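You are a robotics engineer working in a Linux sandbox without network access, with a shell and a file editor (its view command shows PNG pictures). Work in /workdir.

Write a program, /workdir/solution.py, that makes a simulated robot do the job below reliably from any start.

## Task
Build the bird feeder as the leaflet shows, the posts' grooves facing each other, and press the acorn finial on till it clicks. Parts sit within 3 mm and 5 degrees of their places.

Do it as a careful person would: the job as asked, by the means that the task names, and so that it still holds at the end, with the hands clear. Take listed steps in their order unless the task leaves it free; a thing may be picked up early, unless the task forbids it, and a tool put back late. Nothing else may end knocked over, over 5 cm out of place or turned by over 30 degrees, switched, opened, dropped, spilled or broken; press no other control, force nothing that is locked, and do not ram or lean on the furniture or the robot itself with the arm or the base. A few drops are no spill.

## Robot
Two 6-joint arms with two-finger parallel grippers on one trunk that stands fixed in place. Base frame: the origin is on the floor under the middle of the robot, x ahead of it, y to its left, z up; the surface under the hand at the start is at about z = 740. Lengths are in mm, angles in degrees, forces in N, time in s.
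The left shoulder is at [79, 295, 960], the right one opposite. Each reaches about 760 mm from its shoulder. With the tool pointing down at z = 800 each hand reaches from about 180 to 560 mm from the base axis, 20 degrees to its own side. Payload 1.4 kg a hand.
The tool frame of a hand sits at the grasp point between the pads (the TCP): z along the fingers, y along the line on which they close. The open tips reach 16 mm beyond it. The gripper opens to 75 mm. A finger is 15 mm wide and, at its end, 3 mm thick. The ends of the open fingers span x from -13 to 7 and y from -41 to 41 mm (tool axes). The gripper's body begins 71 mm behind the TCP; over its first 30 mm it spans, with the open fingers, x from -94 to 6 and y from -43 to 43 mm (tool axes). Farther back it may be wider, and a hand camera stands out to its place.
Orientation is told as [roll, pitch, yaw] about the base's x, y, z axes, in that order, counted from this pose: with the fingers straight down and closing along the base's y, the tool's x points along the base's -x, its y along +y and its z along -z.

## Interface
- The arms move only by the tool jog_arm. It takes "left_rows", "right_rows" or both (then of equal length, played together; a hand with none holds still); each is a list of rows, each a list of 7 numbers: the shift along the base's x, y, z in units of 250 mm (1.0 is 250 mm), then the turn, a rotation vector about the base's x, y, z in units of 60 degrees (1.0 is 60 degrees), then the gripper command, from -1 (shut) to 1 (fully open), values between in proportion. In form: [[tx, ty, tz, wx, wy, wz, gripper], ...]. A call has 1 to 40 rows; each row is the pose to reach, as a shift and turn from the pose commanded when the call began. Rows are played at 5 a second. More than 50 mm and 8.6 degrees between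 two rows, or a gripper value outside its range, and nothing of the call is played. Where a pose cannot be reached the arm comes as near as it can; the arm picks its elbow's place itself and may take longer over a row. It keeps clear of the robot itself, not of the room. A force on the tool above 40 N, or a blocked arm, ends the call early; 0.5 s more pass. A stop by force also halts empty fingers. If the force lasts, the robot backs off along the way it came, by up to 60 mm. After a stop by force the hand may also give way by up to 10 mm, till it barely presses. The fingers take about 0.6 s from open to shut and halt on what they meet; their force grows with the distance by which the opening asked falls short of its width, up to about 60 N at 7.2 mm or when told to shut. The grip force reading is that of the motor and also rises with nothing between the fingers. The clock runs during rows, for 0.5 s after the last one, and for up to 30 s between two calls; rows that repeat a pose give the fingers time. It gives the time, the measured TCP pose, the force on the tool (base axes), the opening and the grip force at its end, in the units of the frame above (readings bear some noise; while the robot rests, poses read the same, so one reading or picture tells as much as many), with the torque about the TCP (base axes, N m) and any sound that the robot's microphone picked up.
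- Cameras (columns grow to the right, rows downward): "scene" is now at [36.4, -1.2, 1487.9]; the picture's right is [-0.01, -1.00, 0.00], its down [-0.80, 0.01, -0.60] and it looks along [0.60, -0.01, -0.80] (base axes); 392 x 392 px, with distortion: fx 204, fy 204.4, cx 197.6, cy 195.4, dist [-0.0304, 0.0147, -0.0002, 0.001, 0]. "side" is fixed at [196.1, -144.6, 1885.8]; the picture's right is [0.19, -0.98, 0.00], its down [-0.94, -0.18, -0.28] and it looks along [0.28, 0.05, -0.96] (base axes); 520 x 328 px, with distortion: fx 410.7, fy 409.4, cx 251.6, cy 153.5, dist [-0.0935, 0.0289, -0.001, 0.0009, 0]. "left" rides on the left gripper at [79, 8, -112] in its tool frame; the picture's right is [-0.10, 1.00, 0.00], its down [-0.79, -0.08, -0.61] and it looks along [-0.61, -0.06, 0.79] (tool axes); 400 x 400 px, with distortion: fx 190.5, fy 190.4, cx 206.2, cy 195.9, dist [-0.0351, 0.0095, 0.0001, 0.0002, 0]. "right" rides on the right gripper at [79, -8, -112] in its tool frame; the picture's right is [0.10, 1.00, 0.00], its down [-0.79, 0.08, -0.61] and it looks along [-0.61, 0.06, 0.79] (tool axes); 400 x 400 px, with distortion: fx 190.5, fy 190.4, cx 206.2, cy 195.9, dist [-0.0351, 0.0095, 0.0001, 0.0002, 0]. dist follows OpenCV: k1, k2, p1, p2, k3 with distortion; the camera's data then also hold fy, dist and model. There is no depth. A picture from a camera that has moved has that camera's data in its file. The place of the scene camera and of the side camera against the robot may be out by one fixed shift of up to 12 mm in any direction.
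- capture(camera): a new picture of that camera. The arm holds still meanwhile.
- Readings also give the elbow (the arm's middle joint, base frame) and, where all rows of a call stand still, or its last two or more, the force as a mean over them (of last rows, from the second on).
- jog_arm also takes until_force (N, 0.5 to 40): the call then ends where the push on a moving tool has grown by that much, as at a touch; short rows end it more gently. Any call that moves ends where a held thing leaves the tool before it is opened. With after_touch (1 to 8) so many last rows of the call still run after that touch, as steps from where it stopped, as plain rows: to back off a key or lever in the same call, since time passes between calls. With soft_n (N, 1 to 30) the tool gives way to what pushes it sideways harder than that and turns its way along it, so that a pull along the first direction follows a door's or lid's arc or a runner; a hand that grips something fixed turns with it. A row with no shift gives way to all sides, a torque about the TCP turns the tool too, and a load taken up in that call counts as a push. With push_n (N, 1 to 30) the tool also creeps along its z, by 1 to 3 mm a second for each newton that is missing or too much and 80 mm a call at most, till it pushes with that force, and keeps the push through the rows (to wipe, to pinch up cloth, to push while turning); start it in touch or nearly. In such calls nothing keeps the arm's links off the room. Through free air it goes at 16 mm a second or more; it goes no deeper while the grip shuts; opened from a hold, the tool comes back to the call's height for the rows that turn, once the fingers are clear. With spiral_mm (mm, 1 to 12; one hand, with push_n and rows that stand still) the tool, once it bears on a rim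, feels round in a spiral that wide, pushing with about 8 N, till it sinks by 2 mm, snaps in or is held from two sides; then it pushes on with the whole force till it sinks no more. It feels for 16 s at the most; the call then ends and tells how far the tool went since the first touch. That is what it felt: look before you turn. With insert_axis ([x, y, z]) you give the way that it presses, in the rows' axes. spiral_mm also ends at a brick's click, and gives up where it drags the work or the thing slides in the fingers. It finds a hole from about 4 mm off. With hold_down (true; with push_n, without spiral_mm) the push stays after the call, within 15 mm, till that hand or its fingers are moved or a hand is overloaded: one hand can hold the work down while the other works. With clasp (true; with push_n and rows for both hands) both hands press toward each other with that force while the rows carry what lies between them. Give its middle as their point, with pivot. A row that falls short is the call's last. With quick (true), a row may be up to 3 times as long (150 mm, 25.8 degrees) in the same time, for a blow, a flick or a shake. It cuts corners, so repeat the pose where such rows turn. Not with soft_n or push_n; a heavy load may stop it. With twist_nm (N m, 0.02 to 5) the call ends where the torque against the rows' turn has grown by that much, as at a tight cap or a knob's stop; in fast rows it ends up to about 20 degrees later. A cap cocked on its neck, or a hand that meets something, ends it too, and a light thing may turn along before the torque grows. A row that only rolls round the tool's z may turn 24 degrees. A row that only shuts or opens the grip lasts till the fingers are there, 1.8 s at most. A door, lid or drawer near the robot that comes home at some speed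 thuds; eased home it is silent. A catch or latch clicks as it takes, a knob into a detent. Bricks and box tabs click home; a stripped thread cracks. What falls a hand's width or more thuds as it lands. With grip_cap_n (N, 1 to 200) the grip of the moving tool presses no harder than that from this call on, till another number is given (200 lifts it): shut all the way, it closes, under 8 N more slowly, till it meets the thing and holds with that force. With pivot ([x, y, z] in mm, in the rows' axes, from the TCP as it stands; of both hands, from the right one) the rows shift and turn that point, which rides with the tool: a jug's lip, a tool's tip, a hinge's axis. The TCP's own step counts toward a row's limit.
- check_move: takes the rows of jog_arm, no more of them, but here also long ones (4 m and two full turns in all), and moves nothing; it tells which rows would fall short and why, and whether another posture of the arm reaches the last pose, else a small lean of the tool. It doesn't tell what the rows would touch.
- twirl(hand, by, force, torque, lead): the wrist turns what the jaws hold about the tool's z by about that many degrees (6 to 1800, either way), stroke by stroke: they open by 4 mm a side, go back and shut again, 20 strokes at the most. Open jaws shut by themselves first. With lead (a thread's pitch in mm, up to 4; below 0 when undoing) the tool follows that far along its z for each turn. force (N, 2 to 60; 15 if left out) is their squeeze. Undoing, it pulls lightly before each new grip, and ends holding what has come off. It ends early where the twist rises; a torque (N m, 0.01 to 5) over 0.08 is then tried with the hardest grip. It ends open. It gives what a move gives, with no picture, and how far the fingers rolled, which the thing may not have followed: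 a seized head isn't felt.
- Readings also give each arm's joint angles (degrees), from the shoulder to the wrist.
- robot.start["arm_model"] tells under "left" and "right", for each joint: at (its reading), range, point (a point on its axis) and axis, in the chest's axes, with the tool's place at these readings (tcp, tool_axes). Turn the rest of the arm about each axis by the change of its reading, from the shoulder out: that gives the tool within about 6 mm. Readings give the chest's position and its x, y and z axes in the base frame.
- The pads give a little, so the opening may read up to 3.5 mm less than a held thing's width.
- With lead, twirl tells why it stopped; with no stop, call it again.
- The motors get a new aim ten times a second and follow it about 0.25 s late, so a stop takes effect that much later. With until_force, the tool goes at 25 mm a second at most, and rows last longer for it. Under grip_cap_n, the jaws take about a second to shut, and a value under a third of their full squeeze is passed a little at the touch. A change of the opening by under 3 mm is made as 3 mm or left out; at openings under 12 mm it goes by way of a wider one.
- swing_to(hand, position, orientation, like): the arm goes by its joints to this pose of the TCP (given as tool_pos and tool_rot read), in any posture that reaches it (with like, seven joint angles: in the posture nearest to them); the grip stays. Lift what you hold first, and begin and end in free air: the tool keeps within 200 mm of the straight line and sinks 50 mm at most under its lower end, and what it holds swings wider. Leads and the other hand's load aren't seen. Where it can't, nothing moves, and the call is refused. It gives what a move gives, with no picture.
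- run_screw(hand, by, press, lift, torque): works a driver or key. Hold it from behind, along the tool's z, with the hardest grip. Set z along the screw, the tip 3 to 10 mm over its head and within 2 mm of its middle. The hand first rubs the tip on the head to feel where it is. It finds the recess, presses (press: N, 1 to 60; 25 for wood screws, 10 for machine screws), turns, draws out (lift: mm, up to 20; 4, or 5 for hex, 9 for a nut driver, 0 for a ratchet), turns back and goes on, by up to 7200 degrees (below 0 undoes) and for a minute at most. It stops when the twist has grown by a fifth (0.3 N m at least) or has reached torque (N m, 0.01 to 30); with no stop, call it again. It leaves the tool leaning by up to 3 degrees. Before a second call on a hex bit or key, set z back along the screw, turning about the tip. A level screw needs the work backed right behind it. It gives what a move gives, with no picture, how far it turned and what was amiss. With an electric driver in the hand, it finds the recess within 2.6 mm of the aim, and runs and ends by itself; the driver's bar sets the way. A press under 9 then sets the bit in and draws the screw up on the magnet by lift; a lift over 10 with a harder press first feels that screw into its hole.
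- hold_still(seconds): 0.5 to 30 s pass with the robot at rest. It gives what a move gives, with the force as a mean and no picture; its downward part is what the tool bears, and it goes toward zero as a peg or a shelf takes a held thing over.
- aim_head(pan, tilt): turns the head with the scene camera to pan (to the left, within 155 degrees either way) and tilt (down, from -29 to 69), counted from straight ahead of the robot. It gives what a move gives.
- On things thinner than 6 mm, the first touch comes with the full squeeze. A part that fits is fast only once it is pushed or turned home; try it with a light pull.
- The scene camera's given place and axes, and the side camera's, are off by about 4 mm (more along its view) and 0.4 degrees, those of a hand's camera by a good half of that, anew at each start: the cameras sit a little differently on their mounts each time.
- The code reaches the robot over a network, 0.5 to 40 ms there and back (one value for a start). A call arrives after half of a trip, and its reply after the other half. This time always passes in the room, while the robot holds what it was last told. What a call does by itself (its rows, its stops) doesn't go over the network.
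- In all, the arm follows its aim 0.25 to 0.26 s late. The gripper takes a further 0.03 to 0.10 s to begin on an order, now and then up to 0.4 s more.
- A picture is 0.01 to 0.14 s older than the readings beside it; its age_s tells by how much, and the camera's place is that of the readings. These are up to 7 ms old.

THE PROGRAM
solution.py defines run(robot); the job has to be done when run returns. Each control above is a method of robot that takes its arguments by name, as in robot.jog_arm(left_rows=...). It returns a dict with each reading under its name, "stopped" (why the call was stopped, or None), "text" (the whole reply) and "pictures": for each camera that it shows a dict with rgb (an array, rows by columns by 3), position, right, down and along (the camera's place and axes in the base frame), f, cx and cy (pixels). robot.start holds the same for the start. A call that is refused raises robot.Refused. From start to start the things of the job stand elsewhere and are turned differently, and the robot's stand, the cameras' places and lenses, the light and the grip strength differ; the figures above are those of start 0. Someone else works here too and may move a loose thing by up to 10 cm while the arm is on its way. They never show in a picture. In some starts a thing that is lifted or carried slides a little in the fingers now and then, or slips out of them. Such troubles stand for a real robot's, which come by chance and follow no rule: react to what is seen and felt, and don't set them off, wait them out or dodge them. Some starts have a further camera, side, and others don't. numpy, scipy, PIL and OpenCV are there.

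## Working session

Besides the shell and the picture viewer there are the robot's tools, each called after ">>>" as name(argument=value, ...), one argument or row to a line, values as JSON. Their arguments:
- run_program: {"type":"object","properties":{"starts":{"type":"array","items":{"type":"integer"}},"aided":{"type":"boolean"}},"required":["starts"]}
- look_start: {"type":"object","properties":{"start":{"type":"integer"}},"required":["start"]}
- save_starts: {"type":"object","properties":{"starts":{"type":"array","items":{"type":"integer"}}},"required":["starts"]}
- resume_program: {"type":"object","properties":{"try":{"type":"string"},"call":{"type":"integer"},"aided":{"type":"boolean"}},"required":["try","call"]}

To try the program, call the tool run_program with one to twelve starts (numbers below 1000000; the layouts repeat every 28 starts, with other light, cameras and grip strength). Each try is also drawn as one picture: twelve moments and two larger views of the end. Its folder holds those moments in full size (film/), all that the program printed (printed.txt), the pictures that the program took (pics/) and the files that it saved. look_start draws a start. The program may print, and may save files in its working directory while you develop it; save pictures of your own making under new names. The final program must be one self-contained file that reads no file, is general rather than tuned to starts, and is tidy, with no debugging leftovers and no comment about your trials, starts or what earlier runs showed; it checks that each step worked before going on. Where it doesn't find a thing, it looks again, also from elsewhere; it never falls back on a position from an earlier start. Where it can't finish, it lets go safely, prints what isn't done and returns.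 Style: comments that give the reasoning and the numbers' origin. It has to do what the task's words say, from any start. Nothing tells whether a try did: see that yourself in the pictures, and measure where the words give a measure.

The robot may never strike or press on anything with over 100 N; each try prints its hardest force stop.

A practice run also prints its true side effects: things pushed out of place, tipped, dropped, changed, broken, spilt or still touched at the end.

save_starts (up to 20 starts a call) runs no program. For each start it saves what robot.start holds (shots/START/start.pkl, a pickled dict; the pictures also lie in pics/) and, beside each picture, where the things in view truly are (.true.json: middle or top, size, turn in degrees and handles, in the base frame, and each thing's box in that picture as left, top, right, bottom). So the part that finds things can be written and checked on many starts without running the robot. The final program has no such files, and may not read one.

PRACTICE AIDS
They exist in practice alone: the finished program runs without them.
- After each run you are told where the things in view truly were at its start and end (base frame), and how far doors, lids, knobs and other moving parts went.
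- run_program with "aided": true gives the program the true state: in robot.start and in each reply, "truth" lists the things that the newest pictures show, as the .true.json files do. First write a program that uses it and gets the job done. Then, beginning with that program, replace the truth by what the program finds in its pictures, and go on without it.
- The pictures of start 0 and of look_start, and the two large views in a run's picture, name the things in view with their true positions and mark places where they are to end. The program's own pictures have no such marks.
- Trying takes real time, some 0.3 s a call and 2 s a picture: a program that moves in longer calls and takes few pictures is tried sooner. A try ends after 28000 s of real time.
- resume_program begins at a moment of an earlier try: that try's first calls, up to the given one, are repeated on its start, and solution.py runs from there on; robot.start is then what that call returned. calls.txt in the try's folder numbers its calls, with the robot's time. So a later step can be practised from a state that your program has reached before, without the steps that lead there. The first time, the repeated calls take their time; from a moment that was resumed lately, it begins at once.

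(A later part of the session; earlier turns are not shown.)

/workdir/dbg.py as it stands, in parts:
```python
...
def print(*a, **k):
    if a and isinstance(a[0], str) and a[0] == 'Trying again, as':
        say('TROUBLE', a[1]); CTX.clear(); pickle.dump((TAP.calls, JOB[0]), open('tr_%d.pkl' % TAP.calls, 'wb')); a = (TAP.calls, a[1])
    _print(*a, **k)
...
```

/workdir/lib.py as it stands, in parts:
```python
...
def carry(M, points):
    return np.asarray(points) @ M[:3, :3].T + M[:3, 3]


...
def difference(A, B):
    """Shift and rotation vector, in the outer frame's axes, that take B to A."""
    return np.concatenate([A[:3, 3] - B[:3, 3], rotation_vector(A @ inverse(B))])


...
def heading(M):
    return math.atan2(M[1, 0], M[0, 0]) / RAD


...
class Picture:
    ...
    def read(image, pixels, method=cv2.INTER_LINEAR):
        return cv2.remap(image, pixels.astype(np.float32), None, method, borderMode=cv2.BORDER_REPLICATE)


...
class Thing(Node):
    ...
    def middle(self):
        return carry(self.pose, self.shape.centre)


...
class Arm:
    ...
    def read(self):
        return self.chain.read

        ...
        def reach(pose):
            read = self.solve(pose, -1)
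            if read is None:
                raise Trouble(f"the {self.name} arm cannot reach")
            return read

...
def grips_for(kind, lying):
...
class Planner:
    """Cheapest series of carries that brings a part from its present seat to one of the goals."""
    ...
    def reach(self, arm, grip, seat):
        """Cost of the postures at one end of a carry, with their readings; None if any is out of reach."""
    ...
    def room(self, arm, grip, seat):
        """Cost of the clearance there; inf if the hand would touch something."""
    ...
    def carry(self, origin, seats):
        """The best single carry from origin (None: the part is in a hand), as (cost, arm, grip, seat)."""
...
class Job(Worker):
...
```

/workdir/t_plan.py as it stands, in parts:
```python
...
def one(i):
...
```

```bash
cd /workdir && cat src/50_arm.py
```

```text
# ---------------------------------------------------------------------------
# An arm: readings, clearances, paths, and moves that allow for soft joints.
# ---------------------------------------------------------------------------

ROW_UNITS = np.array([250.0] * 3 + [60.0] * 3)
FULL_OPENING = 75.0
NO_FORCE = np.zeros(3)
# Measured by small steps in free air and by leaning on the table: each joint rests this many degrees
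# short of its command, more for each N m that it bears, and gives way with this stiffness (N m per radian).
LAG = np.array([0.19, 0.24, 0.10, 0.21, 0.25, 0.26])
LAG_PER_TORQUE = np.array([0.0, 0.04, 0.05, 0.10, 0.29, 0.0])
STIFFNESS = np.array([80.0, 80.0, 80.0, 10.0, 10.0, 10.0])
# What the offsets of Chain leave unexplained; it changes over some tens of degrees of joint travel.
SLOP = np.array([0.7, 0.7, 0.7, 0.2, 0.2, 0.2])
SLOP_TRAVEL = 25.0
LINK_RADIUS = 46.0
# In newtons, from the arm's sag under each.
WEIGHTS = {"base": 3.5, "post": 0.42, "wall": 0.33, "pane": 0.54, "cone": 0.25,
           "frame": 0.7, "roof": 2.2, "cupola": 0.2, "acorn": 0.07}
# The robot's own body, as check_move outlines it: the beam that bears the arms, their feet, the head's mast.
TRUNK = Cluster([(Shape("dark").box(84, 700, 862, 445, (84, 0)), np.eye(4))],
                [(65, y, z, LINK_RADIUS) for y in (-300, 300) for z in (860, 910, 960)]
                + [(0, 0, z, 75) for z in range(900, 1500, 100)])


class Trouble(Exception):
    """A step did not go as planned."""


class Missing(Trouble):
    """A thing is not where it should be."""

    def __init__(self, thing):
        super().__init__(f"the {thing.kind} is not where it was")
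        self.thing = thing


def read_pose(reply, name):
    return from_roll_pitch_yaw(reply[name + "_tool_pos"], reply[name + "_tool_rot"])


def hand_members(opening):
    """The hand's shapes in the tool's frame; without an opening, all but the fingers."""
    return [(GRIPPER_BODY, np.eye(4)), (HAND_CAMERA, np.eye(4))] + [
        (finger, shift(y=sign * opening / 2)) for sign, finger in FINGERS.items() if opening is not None]


def link_balls(side, q):
    points = chain(side, q)[0]
    centres = [a + (b - a) * share for a, b in zip(points[1:3], points[2:4]) for share in np.linspace(0.2, 1, 6)]
    return np.column_stack([np.array([*centres, points[4]]), np.full(13, LINK_RADIUS)])


@functools.lru_cache(maxsize=None)
def bare_hand(opening):
    return Cluster(hand_members(opening))


class Router:
    """A free path in joint space, by two random trees that grow toward each other."""

    WEIGHT = np.array([1.0, 1.0, 0.8, 0.5, 0.4, 0.25])   # how far each joint swings the hand

    def __init__(self, arm, goal, margin):
        self.arm, self.margin, self.rng = arm, margin, arm.scene.rng
        self.moving, self.obstacles = arm.laden(), arm.scene.obstacles(arm)
        self.ends = arm.read, goal
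        self.gaps = [arm.clearance(q, self.moving, self.obstacles, margin) for q in self.ends]

    def clear(self, q):
        # Near its ends a path may be as tight as they are.
        tight = [gap - 1.5 + self.margin / 44 * np.abs(q - end).max() for end, gap in zip(self.ends, self.gaps)]
        return self.arm.clearance(q, self.moving, self.obstacles, self.margin) >= min(self.margin, *tight)

    def between(self, a, b):
        return np.linspace(a, b, int(np.abs(b - a) @ self.WEIGHT / 2.5) + 2)[1:]

    def grow(self, tree, target):
        """Add a branch toward the target, as far as it is free. Tells whether it got there."""
        stem = min(tree, key=lambda node: np.abs(node[0] - target) @ self.WEIGHT)
        steps = self.between(stem[0], target)
        free = list(itertools.takewhile(self.clear, steps))
        tree.append((free[-1], stem) if free else stem)
        return len(free) == len(steps)

    def samples(self):
        """Postures to try: straight over both ends first, then ever farther afield."""
        poses = [self.arm.pose_at(q) for q in self.ends]
        for up, k in itertools.product((40, 90, 150), (0, 1)):
            yield k, self.arm.solve(shift(z=up) @ poses[k], 1)
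        for attempt in range(240):
            k = attempt % 2
            if attempt % 6 < 4:
                yield k, self.arm.solve(shift(*self.rng.normal((0, 0, 90), 60)) @ poses[k], 1)
            else:
                wander = self.rng.normal((0, -12, -5, 0, 0, 0), 8 + attempt / 5)
                along = self.ends[0] + (self.ends[1] - self.ends[0]) * self.rng.random()
                yield k, np.clip(along + wander, JOINT_LOW + 12, JOINT_HIGH - 12)

    def corners(self):
        trees = [[(q, None)] for q in self.ends]
        for k, sample in itertools.chain([(0, self.ends[0])], self.samples()):
            if sample is not None:
                self.grow(trees[k], sample)
                if self.grow(trees[1 - k], trees[k][-1][0]):
                    return self.straightened([tree[-1] for tree in trees])
        return None

    def straightened(self, tips):
        path = []
        for node in tips:
            path.reverse()
            while node:
                path.append(node[0])
                node = node[1]
        corners, at = [], 0
        while at < len(path) - 1:
            at = next(k for k in range(len(path) - 1, at, -1)
                      if k == at + 1 or all(map(self.clear, self.between(path[at], path[k]))))
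            corners.append(path[at])
        return corners


class Arm:
    def __init__(self, scene, name, side):
        self.scene, self.robot, self.name, self.side = scene, scene.robot, name, side
        start = self.robot.start
        self.aim = read_pose(start, name)
        self.chain = Chain(scene.filter, side, joint_angles(side, self.aim))
        self.tool = Node(scene.filter, self.chain, np.eye(4), SLOP)
        self.mount = inverse(self.aim) @ Picture(start["pictures"][name]).reported
        self.mount[:3, 3] = 79.3, 7.8 * side, -112.2
        self.camera = Node(scene.filter, self.tool, self.mount, [2.0, 2.0, 3.0, 0.3, 0.3, 0.3])
        self.opening = self.gap = FULL_OPENING
        self.force, self.load, self.grip, self.grey = np.zeros(3), None, None, None

    @property
    def read(self):
        return self.chain.read

    @property
    def pose(self):
        return self.tool.pose

    def note(self, pose):
        """Take in a reading of the tool's pose."""
        motors = joint_angles(self.side, pose)
        if motors is not None and np.abs(motors - self.chain.motors).max() > 0.03:
            kept = math.exp(-np.linalg.norm(motors - self.chain.motors) / SLOP_TRAVEL - 0.01)
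            self.chain.set(motors)
            self.scene.filter.redefine(self.tool.slot, kept * np.eye(STATES)[self.tool.slot])
            self.tool.local = blend(np.eye(4), self.tool.local, kept)
            self.tool.loosen(SLOP * math.sqrt(1 - kept ** 2))

    def solve(self, pose, room=0.0):
        """The readings at which the hand is truly at this pose; None if it is out of reach."""
        bias = self.chain.bias
        true = joint_angles(self.side, shift(*-bias[12:]) @ pose @ inverse(self.tool.local))
        if true is None:
            return None
        read = true - bias[:6] - bias[6:12] * own_weight_torques(self.side, true - bias[:6])
        return read if joint_room(read) >= room else None

    def pose_at(self, read):
        bias = self.chain.bias
        true = read + bias[:6] + bias[6:12] * own_weight_torques(self.side, read)
        return shift(*bias[12:]) @ chain(self.side, true)[2] @ self.tool.local

    def body(self, read=None):
        """The hand's shapes and the links' balls, where they are or would be at these readings."""
        pose = self.pose if read is None else self.pose_at(read)
        balls = link_balls(self.side, self.read if read is None else read)
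        balls[:, :3] += self.chain.bias[12:]
        return [(shape, pose @ local) for shape, local in hand_members(self.gap)], balls

    def clearance(self, read, moving, obstacles, limit):
        """Least distance of the moving cluster (in the tool's frame) and the links from all else."""
        # The robot keeps clear of itself by its readings; the room is seen through the cameras.
        as_read, balls = chain(self.side, read)[2], link_balls(self.side, read)
        gap = moving.distance(carry(inverse(as_read), balls[:3, :3]), limit, LINK_RADIUS)
        gap = TRUNK.gap(moving, as_read, gap)
        # Over the waist's axis the arm would swing round.
        gap = min(gap, (balls[-1, :2] - (60, 300 * self.side)) @ turn("z", read[0])[:2, 0] - 30)
        pose, centres = self.pose_at(read), balls[:, :3] + self.chain.bias[12:]
        gap = min(gap, (moving.skin @ pose[2, :3]).min() + pose[2, 3] - TABLE, centres[:, 2].min() - LINK_RADIUS - TABLE)
        if len(obstacles.balls):
            apart = np.linalg.norm(centres[:, None] - obstacles.balls[:, :3], axis=2) - obstacles.balls[:, 3]
            gap = min(gap, apart.min() - LINK_RADIUS)
        return obstacles.gap(moving, pose, obstacles.distance(centres, gap, LINK_RADIUS))

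    def laden(self):
        if self.load is None:
            return bare_hand(round(max(self.gap, self.opening)))
        return Cluster(hand_members(self.gap) + [(self.load.shape, self.load.local)])

    def route(self, goal):
        for margin in (22.0, 14.0, 8.0):
            corners = Router(self, goal, margin).corners()
            if corners:
                return corners
        raise Trouble(f"no free path for the {self.name} arm")

    def play(self, commands):
        """Send joint commands as rows. Tells whether they ran to their end."""
        steps, last = [], self.aim
        for command in commands:
            pose = chain(self.side, np.clip(command, JOINT_LOW - 1.5, JOINT_HIGH + 1.5))[2]
            change = difference(pose, last)
            count = int(max(np.linalg.norm(change[:3]) / 48, np.linalg.norm(change[3:]) / 8.2)) + 1
            steps += [blend(last, pose, k / count) for k in range(1, count + 1)]
            last = pose
        while steps:
            rows = []
            for pose in steps[:40]:
                change = difference(pose, self.aim)
                if np.linalg.norm(change[3:]) > 165:
                    break
                rows.append([*(change / ROW_UNITS).tolist(), float(2 * self.opening / FULL_OPENING - 1)])
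            try:
                reply = self.robot.jog_arm(**{self.name + "_rows": rows})
            except self.robot.Refused as refusal:
                raise Trouble(f"a move was refused ({refusal})") from refusal
            self.aim, steps = steps[len(rows) - 1], steps[len(rows):]
            self.scene.take(reply)
            if reply["stopped"] or "out of reach" in reply["text"]:
                # The robot then takes the poses that both hands have got to as their commands.
                steps = None
                for arm in self.scene.arms:
                    arm.aim = read_pose(reply, arm.name)
            if self.load and self.opening == 0 and self.gap < self.grip.width / 2 - 1:
                raise Missing(self.load)
        return steps is not None

    def follow(self, path, gives=None):
        """Go through these readings, each joint led by its lag, and by what it is to give under a force."""
        commands, last, turned, way = [], self.read, self.read, np.zeros(6)
        for k, q in enumerate(path):
            moving = np.abs(q - last) > 0.04
            turned = np.where(moving & (np.sign(q - last) != way), last, turned)
            way, last = np.where(moving, np.sign(q - last), way), np.where(moving, q, last)
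            lag = LAG + BACKLASH + LAG_PER_TORQUE * np.abs(own_weight_torques(self.side, q))
            commands.append(q + way * lag + self.sag(q) + (0 if gives is None else gives[k]))
        # The play in a joint is taken up from where it last turned round.
        self.chain.read = turned
        done = self.play(commands + commands[-1:])
        self.chain.set(self.chain.motors)
        return done

    def give(self, read, force, point):
        """Degrees by which the joints must be commanded past these readings, to exert a force at a point of the tool."""
        levers = jacobian(self.side, read, carry(chain(self.side, read)[2], point))[:3]
        return levers.T @ force / 1000 / RAD / STIFFNESS / RAD

    def sag(self, read):
        if self.load is None:
            return 0.0
        return self.give(read, WEIGHTS[self.load.kind] * UP, carry(self.load.local, self.load.shape.centre))

    def stroke(self, legs, point=(0, 0, 0)):
        """Go through legs of (pose, force that the point is to exert there, rows)."""
        def reach(pose):
            read = self.solve(pose, -1)
            if read is None:
                raise Trouble(f"the {self.name} arm cannot reach")
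            return read

        path, gives, start, pushed, offset = [], [], self.pose, np.zeros(3), shift(*point)
        for pose, force, count in legs:
            # A joint that turns by more than 3 degrees a row swings past its place.
            count = max(count, int(np.abs(reach(pose) - (path[-1] if path else self.read)).max() / 3) + 1)
            for share in np.arange(1, count + 1) / count:
                path.append(reach(blend(start @ offset, pose @ offset, share) @ inverse(offset)))
                gives.append(self.give(path[-1], pushed + (force - pushed) * share, point))
            start, pushed = pose, force
        return self.follow(path, gives)

    def travel(self, goal):
        """Go to these readings through free air."""
        for _ in range(3):
            path, last = [], self.read
            for corner in self.route(goal):
                # Rows of 7 degrees and 40 mm at most, eased at both ends so that corners are not cut.
                swing = max(np.linalg.norm(jacobian(self.side, q, self.pose_at(q)[:3, 3])[:3] @ (corner - last))
                            for q in (last, corner))
                count = int(max(np.abs(corner - last).max() / 6.5, swing / 40)) + 1
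                shares = np.interp(np.arange(1, count + 3), [0, 2, count, count + 2], [0, 1, count - 1, count]) / count \
                    if count > 2 else np.arange(1, count + 2) / (count + 1)
                path += [last + (corner - last) * share for share in shares]
                last = corner
            if self.follow(path):
                return
        raise Trouble(f"the {self.name} arm is held up")

    def line(self, pose, pace=12.0):
        """Move straight to a pose, by pace mm a row."""
        return self.stroke([(pose, NO_FORCE, int(math.dist(pose[:3, 3], self.pose[:3, 3]) / pace) + 2)])

    def miss(self, pose, point):
        """Shift of a point on the tool, and turn, that would bring the hand to this pose."""
        return difference(pose @ shift(*point), self.pose @ shift(*point))

    def settle(self, pose, point, within):
        """Move to a pose in free air, and again until the point is within so many mm (or mm by axis) of its place."""
        if np.linalg.norm(self.miss(pose, point)[3:]) > 35:
            raise Trouble(f"the {self.name} hand would have to turn too far")
        for _ in range(4):
            if not self.line(pose):
                raise Trouble(f"the {self.name} hand met something")
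            if np.linalg.norm(self.miss(pose, point)[:3] / within) < 1:
                break

    def set_opening(self, opening):
        """Move the fingers, with the arm at ease where it is."""
        self.opening = min(opening, FULL_OPENING)
        self.follow([self.read] * 4)
```

```bash
cd /workdir && cat src/60_scene.py; cat dbg.py prog.py
```

```text
# ---------------------------------------------------------------------------
# The scene: all things, and how pictures find and follow them.
# ---------------------------------------------------------------------------

ON_TABLE = np.array([1.0, 1.0, 0.0, 0.0, 0.0, 1.0])
# Symmetry about z in degrees (0: round).
SYMMETRY = {"base": 90, "frame": 90, "roof": 90, "post": 360, "wall": 180, "pane": 180,
            "cone": 0, "cupola": 0, "acorn": 0, "post rack": 180, "panel rack": 360}
# How far a part can shift and lean in a hole or slot, about its foot.
PLAY = {"post": (0.3, 0.3, 0.1, 0.5, 0.5, 0.8), "wall": (0.8, 0.4, 0.1, 1.5, 0.2, 0.5),
        "pane": (0.8, 0.4, 0.1, 1.5, 0.2, 0.5), "cone": (0.4, 0.4, 0.2, 0.3, 0.3, 0.0),
        "frame": (0.5, 0.5, 0.2, 0.2, 0.2, 0.5), "roof": (0.6, 0.6, 0.3, 0.3, 0.3, 0.8),
        "cupola": (0.4, 0.4, 0.3, 0.6, 0.6, 0.0), "acorn": (0.3, 0.3, 0.5, 1.0, 1.0, 0.0)}
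# The middle of the part of a hand's picture that the fingers leave free, in the tool's axes.
SIGHT_LINE = np.array([-0.26, 0.0, 0.966])
LYING_ACORN = shift(z=11.5) @ turn("y", -88) @ shift(z=-18)
LYING = {"acorn": LYING_ACORN, "post": shift(z=12) @ turn("y", -90) @ shift(z=-TENON - POST_BODY / 2)}


def attitudes(kind):
    """The ways in which a thing may rest on the table."""
    if kind == "leaflet":
        return [turn("z", yaw) for yaw in range(-40, 41, 10)]
    if kind in LYING:
        return [turn("z", yaw) @ LYING[kind] for yaw in range(0, 360, 20 if kind == "acorn" else 10)]
    return [turn("z", -yaw) for yaw in range(0, SYMMETRY[kind] or 1, 10)]


class View:
    """A picture with the camera that took it. It is good until that camera moves."""

    def __init__(self, picture, camera):
        self.picture, self.camera = picture, camera
        self.seen = {}


class Scene:
    def __init__(self, robot):
        self.robot, self.filter, self.rng = robot, Filter(), np.random.default_rng(0)
        self.left, self.right = self.arms = Arm(self, "left", 1), Arm(self, "right", -1)
        self.head, self.head_grey = Node(self.filter, None, np.eye(4), np.zeros(6)), None
        kinds = ["leaflet", "base", "panel rack", "post rack", "roof", "frame", "cupola", "cone", "acorn"]
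        self.loose = [Thing(self.filter, kind) for kind in kinds]
        (self.leaflet, self.base, self.panel_rack, self.post_rack,
         self.roof, self.frame, self.cupola, self.cone, self.acorn) = self.loose
        self.posts = [Thing(self.filter, "post") for _ in RACK_SLOTS]
        self.panels = [Thing(self.filter, kind) for kind in PANELS]
        self.post_holes = [Seat(self.post_rack, shift(x, 0, 10), TENON) for x in RACK_SLOTS]
        slots = [Seat(self.panel_rack, shift(x, 0, 8) @ turn("z", 90), 20.0) for x in RACK_SLOTS]
        for part, seat in zip(self.posts + self.panels, self.post_holes + slots):
            part.seat = seat
            part.put(seat.parent, seat.local, PLAY[part.kind])
        self.things = self.loose + self.posts + self.panels
        self.table_top, self.clicked = None, False

    def take(self, reply):
        self.clicked |= any(sound in str(reply.get("heard")) for sound in ("snap", "click"))
        for arm in self.arms:
            arm.note(read_pose(reply, arm.name))
            arm.gap, arm.force = reply[arm.name + "_finger_gap"], np.array(reply[arm.name + "_ft_force"])

    def note_table(self, view):
        """Outline the table's top, from its blue in a picture by the head."""
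        blue = cv2.erode((view.picture.match("table") > 0.5).astype(np.uint8), np.ones((3, 3), np.uint8))
        patches = cv2.findContours(blue, cv2.RETR_EXTERNAL, cv2.CHAIN_APPROX_SIMPLE)[0]
        largest = max(map(cv2.contourArea, patches), default=0)
        if largest < 0.02 * blue.size:
            raise Trouble("the table is not to be seen")
        pixels = np.vstack([patch for patch in patches if cv2.contourArea(patch) > 0.15 * largest])
        eye, rays = view.camera.pose[:3, 3], view.picture.rays(pixels) @ view.camera.pose[:3, :3].T
        self.table_top = cv2.convexHull((eye + rays * (TABLE - eye[2]) / rays[:, 2:])[:, :2].astype(np.float32))

    def inland(self, points):
        """How far these points all are from the table's edge; under 0 if one is beyond it."""
        return min(cv2.pointPolygonTest(self.table_top, (float(x), float(y)), True) for x, y, *_ in points)

    def riders(self, thing):
        return [other for other in self.things if other.rides_on(thing)]

    def obstacles(self, arm=None, without=(), extra=()):
        """All that this arm has to keep clear of; without an arm, all but the arms."""
        members, balls = self.arms[arm is self.left].body() if arm else ([], [])
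        members += [(thing.shape, thing.pose) for thing in self.things
                    if thing.found and thing not in without and not (arm and thing is arm.load)]
        return Cluster([*members, *extra], balls)

    def blockers(self, camera, without, absent=None):
        """What may hide something from a camera: shapes, each with a swell in mm, and balls."""
        bodies = [(thing.shape, thing.pose, 0.3) for thing in self.things if thing.found and thing not in without]
        balls = []
        for arm in self.arms:
            members, links = arm.body()
            if arm is absent:
                continue
            if camera is arm.camera:
                bodies += [(shape, pose, 1.5) for shape, pose in members if shape is not HAND_CAMERA]
            else:
                bodies += [(shape, pose, 3.0) for shape, pose in members]
                balls += list(links)
        return bodies, balls

    def look(self, arm=None):
        """A new picture from a hand, or from the head."""
        name = arm.name if arm else "scene"
        shot = self.robot.capture(camera=name)["pictures"][name]
        if arm:
            picture = Picture(shot, arm.grey)
            arm.grey = picture.grey
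            return View(picture, arm.camera)
        picture = Picture(shot, self.head_grey)
        if self.head_grey is None or np.abs(difference(picture.reported, self.head_reported)).max() > 0.5:
            self.head.put(None, picture.reported, [8.0, 8.0, 9.0, 0.5, 0.5, 0.5])
        self.head_grey, self.head_reported = picture.grey, picture.reported
        return View(picture, self.head)

    def sight(self, view, thing, slack=None, frame=None, riders=()):
        """Fit a thing's edges. Slack widens the doubt along a frame's axes."""
        pivot = shift(*thing.middle)
        slopes = thing.slopes_against(view.camera, pivot)
        spread = self.filter.spread(slopes)
        if slack is not None:
            root = np.linalg.solve(twists(pivot), twists(pivot if frame is None else frame)) * slack
            spread = spread + root @ root.T
        group = [thing, *riders]
        members = [(member.shape, member.pose) for member in group]
        sighting = Sighting(view.picture, view.camera.pose, members, *self.blockers(view.camera, group),
                            pivot[:3, 3], spread, self.rng)
        sighting.slopes = slopes
        return sighting

    def believe(self, view, thing, sighting):
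        self.filter.learn(sighting.slopes, sighting.information, sighting.evidence)
        view.seen[thing], thing.missed = sighting, 0
        if thing.kind == "post" and not thing.fitted and view.camera is not self.head:
            self.note_grooves(view, thing)

    def size_in(self, view, thing):
        """Radius in px of a thing that is at least partly in the picture, else 0."""
        local = carry(inverse(view.camera.pose) @ thing.pose, thing.shape.corners)
        share = (view.picture.contains(view.picture.project(local)) & (local[:, 2] > 20)).mean()
        return math.sqrt(share) * thing.shape.radius * view.picture.focal[0] / np.linalg.norm(local.mean(0))

    def study(self, view, but=()):
        """Learn from the things that are where they should be, the large ones first, as they fix the camera."""
        sizes = {thing: self.size_in(view, thing) for thing in self.things
                 if thing.found and thing not in (self.leaflet, *but, *view.seen)}
        for thing in sorted(sizes, key=lambda thing: -sizes[thing] / (1 + 2 * (thing.parent is not None))):
            if sizes[thing] > 9:
                sighting = self.sight(view, thing)
                if sighting.good:
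                    self.believe(view, thing, sighting)
                elif sighting.expected > 150 and sighting.edge_share < 0.35 and sighting.colour_share < 0.5:
                    thing.missed += 1
        if self.panel_rack in view.seen and all(panel.parent is self.panel_rack for panel in self.panels):
            self.note_tints(view)

    def taken(self, view, without):
        """The pixels that belong to other things and to the arms."""
        taken, to_camera = np.zeros(view.picture.size[::-1], np.float32), inverse(view.camera.pose)
        bodies, balls = self.blockers(view.camera, without)
        hulls = [carry(pose, hull) for shape, pose, _ in bodies if shape.colour != "glass" for hull in shape.hulls]
        hulls += [ball[:3] + np.vstack([square(ball[3], -ball[3]), square(ball[3], ball[3])]) for ball in balls]
        for hull in hulls:
            local = carry(to_camera, hull)
            if local[:, 2].min() > 20:
                cv2.fillConvexPoly(taken, cv2.convexHull(view.picture.project(local).round().astype(np.int32)), 1)
        return taken

    def find(self, view, thing, ways=None, centre=None, reach=None, level=TABLE):
        """Search a picture for a thing on the table, everywhere or within reach of a centre."""
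        riders = self.riders(thing)
        members = [(member.shape, inverse(thing.pose) @ member.pose) for member in (thing, *riders)]
        pitch = 70 if view.camera is self.head else 45
        if centre is None:
            places = itertools.product(range(170, 1050, pitch), range(-700, 701, pitch), [level])
        else:
            steps = pitch * np.arange(-(reach // pitch) - 1, reach // pitch + 2)
            places = [(centre[0] + x, centre[1] + y, level) for x in steps for y in steps
                      if math.hypot(x, y) < reach + pitch * 0.6]
        places = [place for place in places if self.inland([place]) > -pitch]
        search = Search(view.picture, view.camera.pose, members, pitch, self.taken(view, (thing, *riders)))
        ranked = [(score, pose) for score, pose in search.ranked(places, ways or attitudes(thing.kind))
                  if self.inland([pose[:3, 3]]) > 0]
        slack = ON_TABLE * (6, 6, 0, 0, 0, 8) * (2 if view.camera is self.head else 1)
        tried, best = [], (0.3, None, None)
        for score, pose in ranked:
            if score < max(0.2, 0.7 * ranked[0][0]) or len(tried) == 6:
                break
            if any(np.linalg.norm(difference(pose, other) / (15, 15, 15, 25, 25, 25)) < 1 for other in tried):
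                continue
            tried.append(pose)
            was = thing.parent, thing.local
            thing.parent, thing.local = None, pose
            sighting = self.sight(view, thing, slack, riders=riders)
            thing.parent, thing.local = was
            merit = score * (0.3 + sighting.edge_share) * (0.3 + sighting.colour_share)
            if merit > best[0] and sighting.edge_share > 0.45:
                best = merit, pose, sighting
        thing.merit, pose, sighting = best
        if sighting is None:
            return False
        thing.put(None, pose, slack + (0, 0, 0.1, 0.05, 0.05, 0), shift(*carry(pose, thing.shape.centre)))
        self.believe(view, thing, sighting)
        if view.camera is self.head:
            thing.loosen(ON_TABLE * (2, 2, 0, 0, 0, 60 / thing.shape.radius), shift(*thing.middle))
        for member in (thing, *riders):
            member.found, view.seen[member] = True, sighting
        return True

    def sample(self, view, thing, image, points):
        """An image's values at points of a thing; nan where they are hidden."""
        points, eye = carry(thing.pose, points), view.camera.pose
        bodies, balls = self.blockers(view.camera, [thing])
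        local = carry(inverse(eye), points)
        pixels = view.picture.project(local)
        shown = (unhidden(eye[:3, 3], points, bodies + [(thing.shape, thing.pose, -0.35)], balls)
                 & view.picture.contains(pixels) & (local[:, 2] > 20))
        return np.where(shown, Picture.read(image, pixels[None])[0], np.nan)

    def note_grooves(self, view, post):
        """Add to the evidence for a groove in the post's +x, +y, -x and -y faces.

        A groove is darker than its flanks by 0.5 or more in log light, wood grain by 0.2 at most.
        """
        top = TENON + POST_BODY
        shade = np.log(view.picture.light.mean(2) + 0.004)
        to_camera = inverse(view.camera.pose) @ post.pose
        for k, middle in itertools.product(range(4), (np.linspace((12, 0, 30), (12, 0, top - 5), 10),
                                                      np.linspace((8.5, 0, top), (11, 0, top), 3))):
            lines = [carry(turn("z", 90 * k), middle + (0, y, 0)) for y in (-7.3, -1, 1, 7.3)]
            left, near, far, right = (self.sample(view, post, shade, line) for line in lines)
            dark = np.minimum(left, right) - np.minimum(near, far)
            one, other = (view.picture.project(carry(to_camera, line)) for line in lines[::3])
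            along = one[-1] - one[0]
            width = np.abs((other - one) @ (along[1], -along[0])) / np.linalg.norm(along) * 5.2 / 14.6
            post.grooves[k] += np.nansum((np.clip(dark, 0, 0.7) - 0.35) * np.clip(width - 1.2, 0, 2))
        pairs = post.grooves + np.roll(post.grooves, -1)
        k = int(pairs.argmax())
        if k:
            post.rename_axes(turn("z", 90 * k))
            post.grooves = np.roll(post.grooves, -k)

    def note_tints(self, view):
        """Tell the walls from the panes, which take 0.15 or more of log red out of what lies behind them."""
        for panel in self.panels:
            eye = carry(inverse(panel.pose), view.camera.pose[:3, 3])
            if abs(eye[1]) > 0.15 * np.linalg.norm(eye):
                points = [(x, math.copysign(2, eye[1]), z) for x in (-28, 0, 28) for z in (45, 65, 85)]
                red = self.sample(view, panel, view.picture.chroma[..., 0], points)
                panel.tints += list(red[np.isfinite(red)])
        self.panels.sort(key=lambda panel: -np.median(panel.tints or 0.04))
        for panel, kind in zip(self.panels, PANELS):
            panel.kind = kind

    def confirm(self, view, thing, slack, frame=None, scales=(1.0,)):
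        """Is the thing, with what stands on it, within slack of its place? None if the picture does not tell."""
        riders = self.riders(thing)
        best, loose, doubtful = self.sight(view, thing, riders=riders), None, False
        for scale in scales:
            if best.length > 40 and best.edged(0.85):
                break
            wide = self.sight(view, thing, scale * slack, frame, riders=riders)
            doubtful |= wide.good
            # A wider search always finds somewhat more, so it has to do clearly better.
            better = wide.score > 1.12 * best.score + 6 and wide.edged(best.edge_share - 0.05)
            if wide.good and (better or not best.edged(0.55)):
                best, loose = wide, scale * slack
        # Deep shade may spoil the colours, but so many edges do not lie right by chance.
        if not (best.good or best.length > 40 and best.edged(0.75)):
            return None if doubtful or best.expected < 70 or best.edge_share > 0.8 else False
        if loose is not None:
            thing.loosen(loose, frame)
        if loose is not None or not riders:
            self.believe(view, thing, best)
        return True

    def vantage(self, arm, point, distance, probes, unlike=(), hidden=(), margin=35.0):
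        """Readings at which a hand's camera sees the probe points, from a direction unlike those given."""
        choices = []
        for azimuth, tilt, far in itertools.product(range(-180, 180, 20), range(-15, 80, 15), (1.0, 1.25, 1.6, 2.1)):
            pose = turn("z", azimuth) @ turn("y", -tilt) @ TOOL_DOWN
            pose[:3, 3] = point - pose[:3, :3] @ (arm.mount[:3, 3] + far * distance * SIGHT_LINE)
            read = arm.solve(pose, 6)
            if read is not None:
                way = pose[:3, :3] @ SIGHT_LINE
                cost = (np.abs(read - arm.read).max() / 150 + 1.5 * (far - 1) + abs(tilt - 30) / 100
                        + sum(3 * (way @ other) ** 2 for other in unlike))
                choices.append((cost, len(choices), read, pose))
        moving, obstacles = arm.laden(), self.obstacles(arm)
        bodies, balls = self.blockers(arm.camera, hidden, arm)
        best = math.inf, None
        for cost, _, read, pose in sorted(choices):
            if cost > best[0]:
                break
            cost += 4 * (1 - unhidden(carry(pose, arm.mount[:3, 3]), probes, bodies, balls).mean())
            if cost < best[0] and arm.clearance(read, moving, obstacles, margin) >= margin:
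                best = cost, read
        return best[1]


# ===== practice harness (never in the final program) =====
import pickle, time, sys, traceback
np.set_printoptions(precision=1, suppress=True, linewidth=200)
LOG = []
class Tap:
    def __init__(s, robot):
        s.robot, s.start, s.Refused, s.calls, s.t, s.npic, s.last = robot, robot.start, robot.Refused, 0, 0.0, 0, robot.start
    def __getattr__(s, name):
        if name.startswith('__') or name == 'robot': raise AttributeError(name)
        def call(**k):
            r = getattr(s.robot, name)(**k); s.calls += 1; s.npic += name == 'capture'
            if 't' in r: s.t = r['t']; s.last = r
            LOG.append((name, k, r))
            notes = [x for x in r['text'].split('\n') if any(w in x.lower() for w in ('sound', 'click', 'thud', 'reach', 'slid', 'left the', 'heard', 'spiral'))]
            if r.get('stopped') or notes: say('   !!', r.get('stopped'), notes)
            return r
        return call
    def __getstate__(s): return {}
TAP = None
OUT = open('log.txt', 'w')
def say(*a): print('%4d %6.1f' % (TAP.calls, TAP.t), *a, file=OUT, flush=True)
def safe(f, *a, **k):
    try: f(*a, **k)
    except Exception as e: say('HOOK Error', repr(e))
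def wrap(cls, name, before=None, after=None):
    f = getattr(cls, name)
    def g(*a, **k):
        if before: safe(before, *a, **k)
        r = f(*a, **k)
        if after: safe(after, r, *a, **k)
        return r
    setattr(cls, name, g)
CTX = {}
def rel():
    if 'seat' not in CTX: return ''
    arm, part, grip, seat = CTX['seat']
    d = difference(inverse(seat.pose) @ part.pose, np.eye(4))
    return 'rel %s %s F %s gap %.1f' % (d[:3], d[3:], arm.force, arm.gap)
wrap(Arm, 'line', after=lambda r, arm, pose, *a, **k: say('  line', arm.name[0], 'miss', arm.miss(pose, (0, 0, 0))[:3], rel(), '' if r else 'STOPPED'))
wrap(Arm, 'travel', after=lambda r, arm, goal: say(' travel', arm.name[0], arm.pose[:3, 3], 'q', arm.read, 'err', goal - arm.read))
wrap(Arm, 'set_opening', after=lambda r, arm, o, **k: say('  grip', o, 'gap', arm.gap, rel()))
SHOTS = []; MOVES = []
def _shot(view, sc):
    pts = []
    for t in sc.things:
        if t.found and sc.size_in(view, t) > 9:
            o = Outline(view.picture, view.camera.pose, [(t.shape, t.pose)], *sc.blockers(view.camera, [t]), spacing=4)
            if o.length: pts.append((o.pixels.astype(np.float32), t in view.seen))
    return pts
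def _study(r, sc, view, *a, **k):
    say('  pic %d' % view.n, ' '.join('%s:%d/%.2f/%.0f' % (t.kind[:5], s.length, s.edge_share, s.surprise) for t, s in view.seen.items() if s.length > 150 or t.parent is not None and isinstance(t.parent, Node) and not isinstance(t.parent, Thing)), rel())
    SHOTS[view.n][2] = _shot(view, sc)
    for arm in sc.arms:
        if view.camera is arm.camera: MOVES.append(dict(n=view.n, side=arm.side, motors=arm.chain.motors, read=arm.read, camera=arm.camera.pose, slop=arm.tool.local, mount=arm.camera.local, load=arm.load and arm.load.kind, seen={t.kind: s.length for t, s in view.seen.items()}, doubt=arm.camera.doubt(sc.base, arm.pose), base=sc.base.pose))
wrap(Scene, 'study', after=_study)
def _look(view, sc, arm=None):
    view.n = len(SHOTS); SHOTS.append([TAP.calls, list(LOG[-1][2]['pictures'].items())[0], []])
wrap(Scene, 'look', after=_look)
LAST = []
wrap(Scene, 'sight', after=lambda r, *a, **k: LAST.append(r))
def _confirm(r, sc, view, thing, *a, **k):
    s = view.seen.get(thing) or LAST[-1]; LAST.clear()
    d = ''
    if 'seat' in CTX and thing is CTX['seat'][1]: d = 'doubt %s' % thing.doubt(CTX['seat'][3].parent, shift(*thing.pose[:3, 3])).round(1).tolist()
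    say('  confirm', thing.kind, r, '%d/%.2f/%.2f/%.0f' % (s.length, s.edge_share, s.colour_share, s.surprise) if s else '', rel() if d else '', d)
    SHOTS[view.n][2] = _shot(view, sc)
wrap(Scene, 'confirm', after=_confirm)
wrap(Node, 'loosen', before=lambda n, sp, fr=None: sys._getframe(2).f_code.co_name == 'confirm' and say('  SHIFTED', n.kind))
wrap(Scene, 'find', after=lambda r, sc, view, t, *a, **k: (say('  find', t.kind, r, '%.2f' % t.merit, t.middle, '%.0f' % heading(t.pose)), SHOTS[view.n].__setitem__(2, _shot(view, sc))))
wrap(Worker, 'pick', before=lambda w, arm, part, grip, *a, **k: say('PICK', part.kind, arm.name, 'tilt %.0f' % angle_between(grip.pose[:3, 2], -UP), part.middle))
wrap(Worker, 'seat', before=lambda w, arm, seat: (CTX.__setitem__('seat', (arm, arm.load, arm.grip, seat)), say('SEAT', arm.load.kind, seat.pose[:3, 3])), after=lambda *a, **k: (say('SEATED', rel()), CTX.clear()))
wrap(Fitting, 'stroke', after=lambda r, f, legs, corner=(0, 0): say('  stroke', r, 'corner', carry(inverse(f.seat.pose) @ f.part.pose, (*corner, 0)) - (*corner, f.seat.depth), rel()))
wrap(Fitting, 'enter', after=lambda r, f, aside: say(' ENTER', f.part.kind, r, aside))
wrap(Fitting, 'lower', after=lambda r, f: say(' LOWER', f.part.kind, r))
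wrap(Worker, 'second_look', before=lambda *a: say(' SECOND LOOK'))
wrap(Worker, 'relocate', before=lambda w, t: say('RELOCATE', t.kind))
_print = print
def print(*a, **k):
    if a and isinstance(a[0], str) and a[0] == 'Trying again, as':
        say('TROUBLE', a[1]); CTX.clear(); pickle.dump((TAP.calls, JOB[0]), open('tr_%d.pkl' % TAP.calls, 'wb')); a = (TAP.calls, a[1])
    _print(*a, **k)
JOB = []
wrap(Job, 'persist', before=lambda w, *a: JOB.__setitem__(slice(None), [w]))
wrap(Worker, 'drag', before=lambda w, arm, t, g, s: say('DRAG', arm.name, t.pose[:3, 3], '%.0f' % heading(t.pose), '->', s.pose[:3, 3], '%.0f' % heading(s.pose)), after=lambda r, w, arm, t, g, s: say('DRAGGED', t.pose[:3, 3], '%.0f' % heading(t.pose)))
wrap(Worker, 'press', before=lambda w, p: say('PRESS'), after=lambda r, w, p: say('PRESSED', w.scene.clicked))
wrap(Fitting, 'sweep', before=lambda *a: say('  sweep'))
wrap(Worker, 'survey', after=lambda r, w: say('TINTS', [(p.kind, len(p.tints), round(float(np.median(p.tints or 9)), 2), p.middle[:2].round()) for p in w.scene.panels]))
wrap(Fitting, 'touch', before=lambda *a: say('  touch'))
wrap(Job, 'fit_next', after=lambda r, w: checkpoint(w, '%02d' % sum(t.fitted for t in w.scene.things)))
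wrap(Worker, 'survey', after=lambda r, w: checkpoint(w, '00'))
import types
_m = types.ModuleType('solmod'); sys.modules['solmod'] = _m
for _k, _v in list(globals().items()):
    if isinstance(_v, type) and _v.__module__ == __name__: _v.__module__ = 'solmod'; setattr(_m, _k, _v)
def checkpoint(obj, name):
    pickle.dump((TAP.calls, obj), open('ck_%s.pkl' % name, 'wb')); say('CHECKPOINT', name)
    open('ck_%s.key' % name, 'w').write(_key(TAP.last))
def _key(r): return str([list(np.round(r[k], 0)) for k in ('left_tool_pos', 'right_tool_pos', 'left_tool_rot', 'right_tool_rot')])
def job_for(robot):
    import glob
    if robot.start['t'] < 1: return Job(robot)
    def far(f): return np.abs(np.array(eval(open(f).read(), {'np': np})) - np.array(eval(_key(robot.start), {'np': np}))).sum()
    f = min(sorted(glob.glob('/workdir/runs/*/ck_*.key'))[::-1], key=far); print('resumed', f, far(f))
    w = restore(f[:-3] + 'pkl'); w.scene.take(robot.start); return w
def restore(path):
    calls, w = pickle.load(open(path, 'rb')); TAP.calls = calls
    w.robot = w.scene.robot = TAP
    for a in w.scene.arms: a.robot = TAP
    if not hasattr(w.scene, 'table_top'):
        P = Picture(pickle.load(open(path.rsplit('/', 1)[0] + '/shots.pkl', 'rb'))[0][1][1])
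        w.scene.note_table(View(P, types.SimpleNamespace(pose=P.reported)))
    return w
wrap(Worker, 'recover', before=lambda w, t: say('RECOVER', t.kind, t.missed))
wrap(Worker, 'sits_in', after=lambda r, w, t, s: say('RECOVER sits', t.kind, r, s.pose[:3, 3]))
wrap(Worker, 'verify', after=lambda r, w, arm, t: t.seat and t.seat.depth and say('  misfit %.2f' % misfit(t), 'RECOVER' * int(misfit(t) > 0.8)))
real_run = run
def run(robot):
    global TAP
    TAP = Tap(robot); t0 = time.time(); c0 = time.process_time()
    try: practice(TAP)
    except Exception: traceback.print_exc(file=OUT); print(traceback.format_exc()[-400:])
    finally:
        print('calls', TAP.calls, 'pics', TAP.npic, 'sim %.0f real %.0f cpu %.0f' % (TAP.t, time.time() - t0, time.process_time() - c0)); OUT.flush()
        pickle.dump(MOVES, open('moves.pkl', 'wb'))
        pickle.dump(SHOTS, open('shots.pkl', 'wb'))
        pickle.dump([(n, k, {a: b for a, b in r.items() if a != 'pictures'}) for n, k, r in LOG], open('calls.pkl', 'wb'))
def practice(robot):
    job = job_for(robot)
    globals()['Job'], real = (lambda robot: job), Job
    try: real_run(robot)
    finally: globals()['Job'] = real
```

```bash
cd /workdir && cat > /tmp/e2.py <<'E'
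import sys; sys.path.insert(0,'/workdir')
import t_plan
from t_plan import *
i=int(sys.argv[1])
s=Job.slide_base
def sb(job,seats,wanted=lambda:True):
    sc=job.scene; P=Planner(sc,sc.base)
    print('base',sc.base.middle.round(),round(heading(sc.base.pose)),'acorn',sc.acorn.middle.round(),round(heading(sc.acorn.pose)),'seats',len(seats),'grip',P.carry(P.origin,[P.origin])[0])
    A=Planner(sc,sc.acorn); print('acorn grips',[(a.name,sum(bool(A.reach(a,g,A.origin)) for g in grips_for('acorn',True)),sum(A.room(a,g,A.origin)<99 for g in grips_for('acorn',True))) for a in sc.arms])
    print([(difference(x.pose,sc.base.pose)[[0,1,5]].round().tolist(),round(P.carry(P.origin,[x])[0],1)) for x in seats[:12]])
    return s(job,seats,wanted)
Job.slide_base=sb
print(one(i))
E
python3 /tmp/e2.py 2185 2>&1 | cut -c1-600; grep -n "\.force\|\.expected\|level" src/*.py | cut -c1-160
```

```text
base [420. -60. 758.] -1 acorn [538. -20. 752.] -60 seats 44 grip inf
acorn grips [('left', 55, 0), ('right', 101, 0)]
[([-25.0, 0.0, 0.0], inf), ([0.0, 0.0, 15.0], inf), ([0.0, 30.0, 0.0], inf), ([0.0, -30.0, 0.0], inf), ([-25.0, 0.0, 15.0], inf), ([-25.0, 30.0, 0.0], inf), ([0.0, 30.0, 15.0], inf), ([-25.0, -30.0, 0.0], inf), ([0.0, -30.0, 15.0], inf), ([-25.0, 0.0, -15.0], inf), ([-25.0, 30.0, 15.0], inf), ([-25.0, -30.0, 15.0], inf)]
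2185 26s con l29|pos l19|pos r14|pos l25|pos l19|pos l19|wal l45|wal l25|pan r29|pan l25|fra r9|roo r39|cup r39|MOVED acorn [538. -20.]|FAILED no hand can bring the acorn to its place
src/30_picture.py:115:        columns, self.expected = [], 0.0
src/30_picture.py:165:        level = np.linalg.norm(light[:, 3 * gap:-gap] + light[:, gap:-3 * gap], axis=2) / 2
src/30_picture.py:174:        return offsets[2 * gap:-2 * gap], change, change / (level + 0.03), (fits * inside).max(0), (fits * ~inside).max(0)
src/30_picture.py:213:        self.expected = seen.length
src/30_picture.py:317:        """The best level shift of this pose within the pitch, as (score, pose)."""
src/50_arm.py:137:        self.force, self.load, self.grip, self.grey = np.zeros(3), None, None, None
src/60_scene.py:62:            arm.gap, arm.force = reply[arm.name + "_finger_gap"], np.array(reply[arm.name + "_ft_force"])
src/60_scene.py:154:                elif sighting.expected > 150 and sighting.edge_share < 0.35 and sighting.colour_share < 0.5:
src/60_scene.py:171:    def find(self, view, thing, ways=None, centre=None, reach=None, level=TABLE):
src/60_scene.py:177:            places = itertools.product(range(170, 1050, pitch), range(-700, 701, pitch), [level])
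src/60_scene.py:180:            places = [(centre[0] + x, centre[1] + y, level) for x in steps for y in steps
src/60_scene.py:272:            return None if doubtful or best.expected < 70 or best.edge_share > 0.8 else False
```

```bash
cd /workdir && rm -rf /tmp/src_028 && cp -r src /tmp/src_028 && head -3 src/10_geometry.py && grep -n "merit\|head_reported" src/*.py dbg.py t_*.py | cut -c1-170; cat > /tmp/unused.py <<'E'
import ast,re,collections
src=open('/workdir/lib.py').read(); t=ast.parse(src)
loads=collections.Counter(); stores=collections.Counter()
for n in ast.walk(t):
    if isinstance(n,ast.Name): (loads if isinstance(n.ctx,ast.Load) else stores)[n.id]+=1
    elif isinstance(n,ast.Attribute): (loads if isinstance(n.ctx,ast.Load) else stores)[n.attr]+=1
    elif isinstance(n,(ast.FunctionDef,ast.ClassDef)): stores[n.name]+=1
print('never read:',[k for k in stores if not loads[k] and not k.startswith('_')])
for f in ast.walk(t):
    if isinstance(f,ast.FunctionDef):
        names={n.id for n in ast.walk(f) if isinstance(n,ast.Name) and isinstance(n.ctx,ast.Load)}
        st={n.id for n in ast.walk(f) if isinstance(n,ast.Name) and isinstance(n.ctx,ast.Store)}|{a.arg for a in f.args.args}
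        u=[x for x in st-names if x not in('_','self')]
        if u: print(f.name,'unused',u)
        # defaults never overridden are listed for a look by eye
print('long lines',[(i+1,len(l)) for i,l in enumerate(src.split('\n')) if len(l)>120])
E
./build.sh dbg.py prog.py; python3 /tmp/unused.py
```

```text
import contextlib
import copy
import functools
src/60_scene.py:113:        if self.head_grey is None or np.abs(difference(picture.reported, self.head_reported)).max() > 0.5:
src/60_scene.py:115:        self.head_grey, self.head_reported = picture.grey, picture.reported
src/60_scene.py:198:            merit = score * (0.3 + sighting.edge_share) * (0.3 + sighting.colour_share)
src/60_scene.py:199:            if merit > best[0] and sighting.edge_share > 0.45:
src/60_scene.py:200:                best = merit, pose, sighting
src/60_scene.py:201:        thing.merit, pose, sighting = best
dbg.py:71:wrap(Scene, 'find', after=lambda r, sc, view, t, *a, **k: (say('  find', t.kind, r, '%.2f' % t.merit, t.middle, '%.0f' % heading(t.pose)), SHOTS[view.n].__setit
t_scene.py:30:        out.append('%s %.2f %d/%d'%(th.kind,th.merit,e,ey))
t_track.py:18:        if 'base' in tag and sc.base not in v.seen: print('refind',sc.find(v,sc.base,sc.base.middle,120),sc.base.merit,sc.base.middle,v.seen[sc.base].edge_s
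never read: ['run']
long lines [(566, 122), (572, 121), (693, 124), (1078, 121), (1143, 121), (1179, 121), (1577, 124), (1587, 123), (1794, 130), (2232, 125), (2274, 121)]
```

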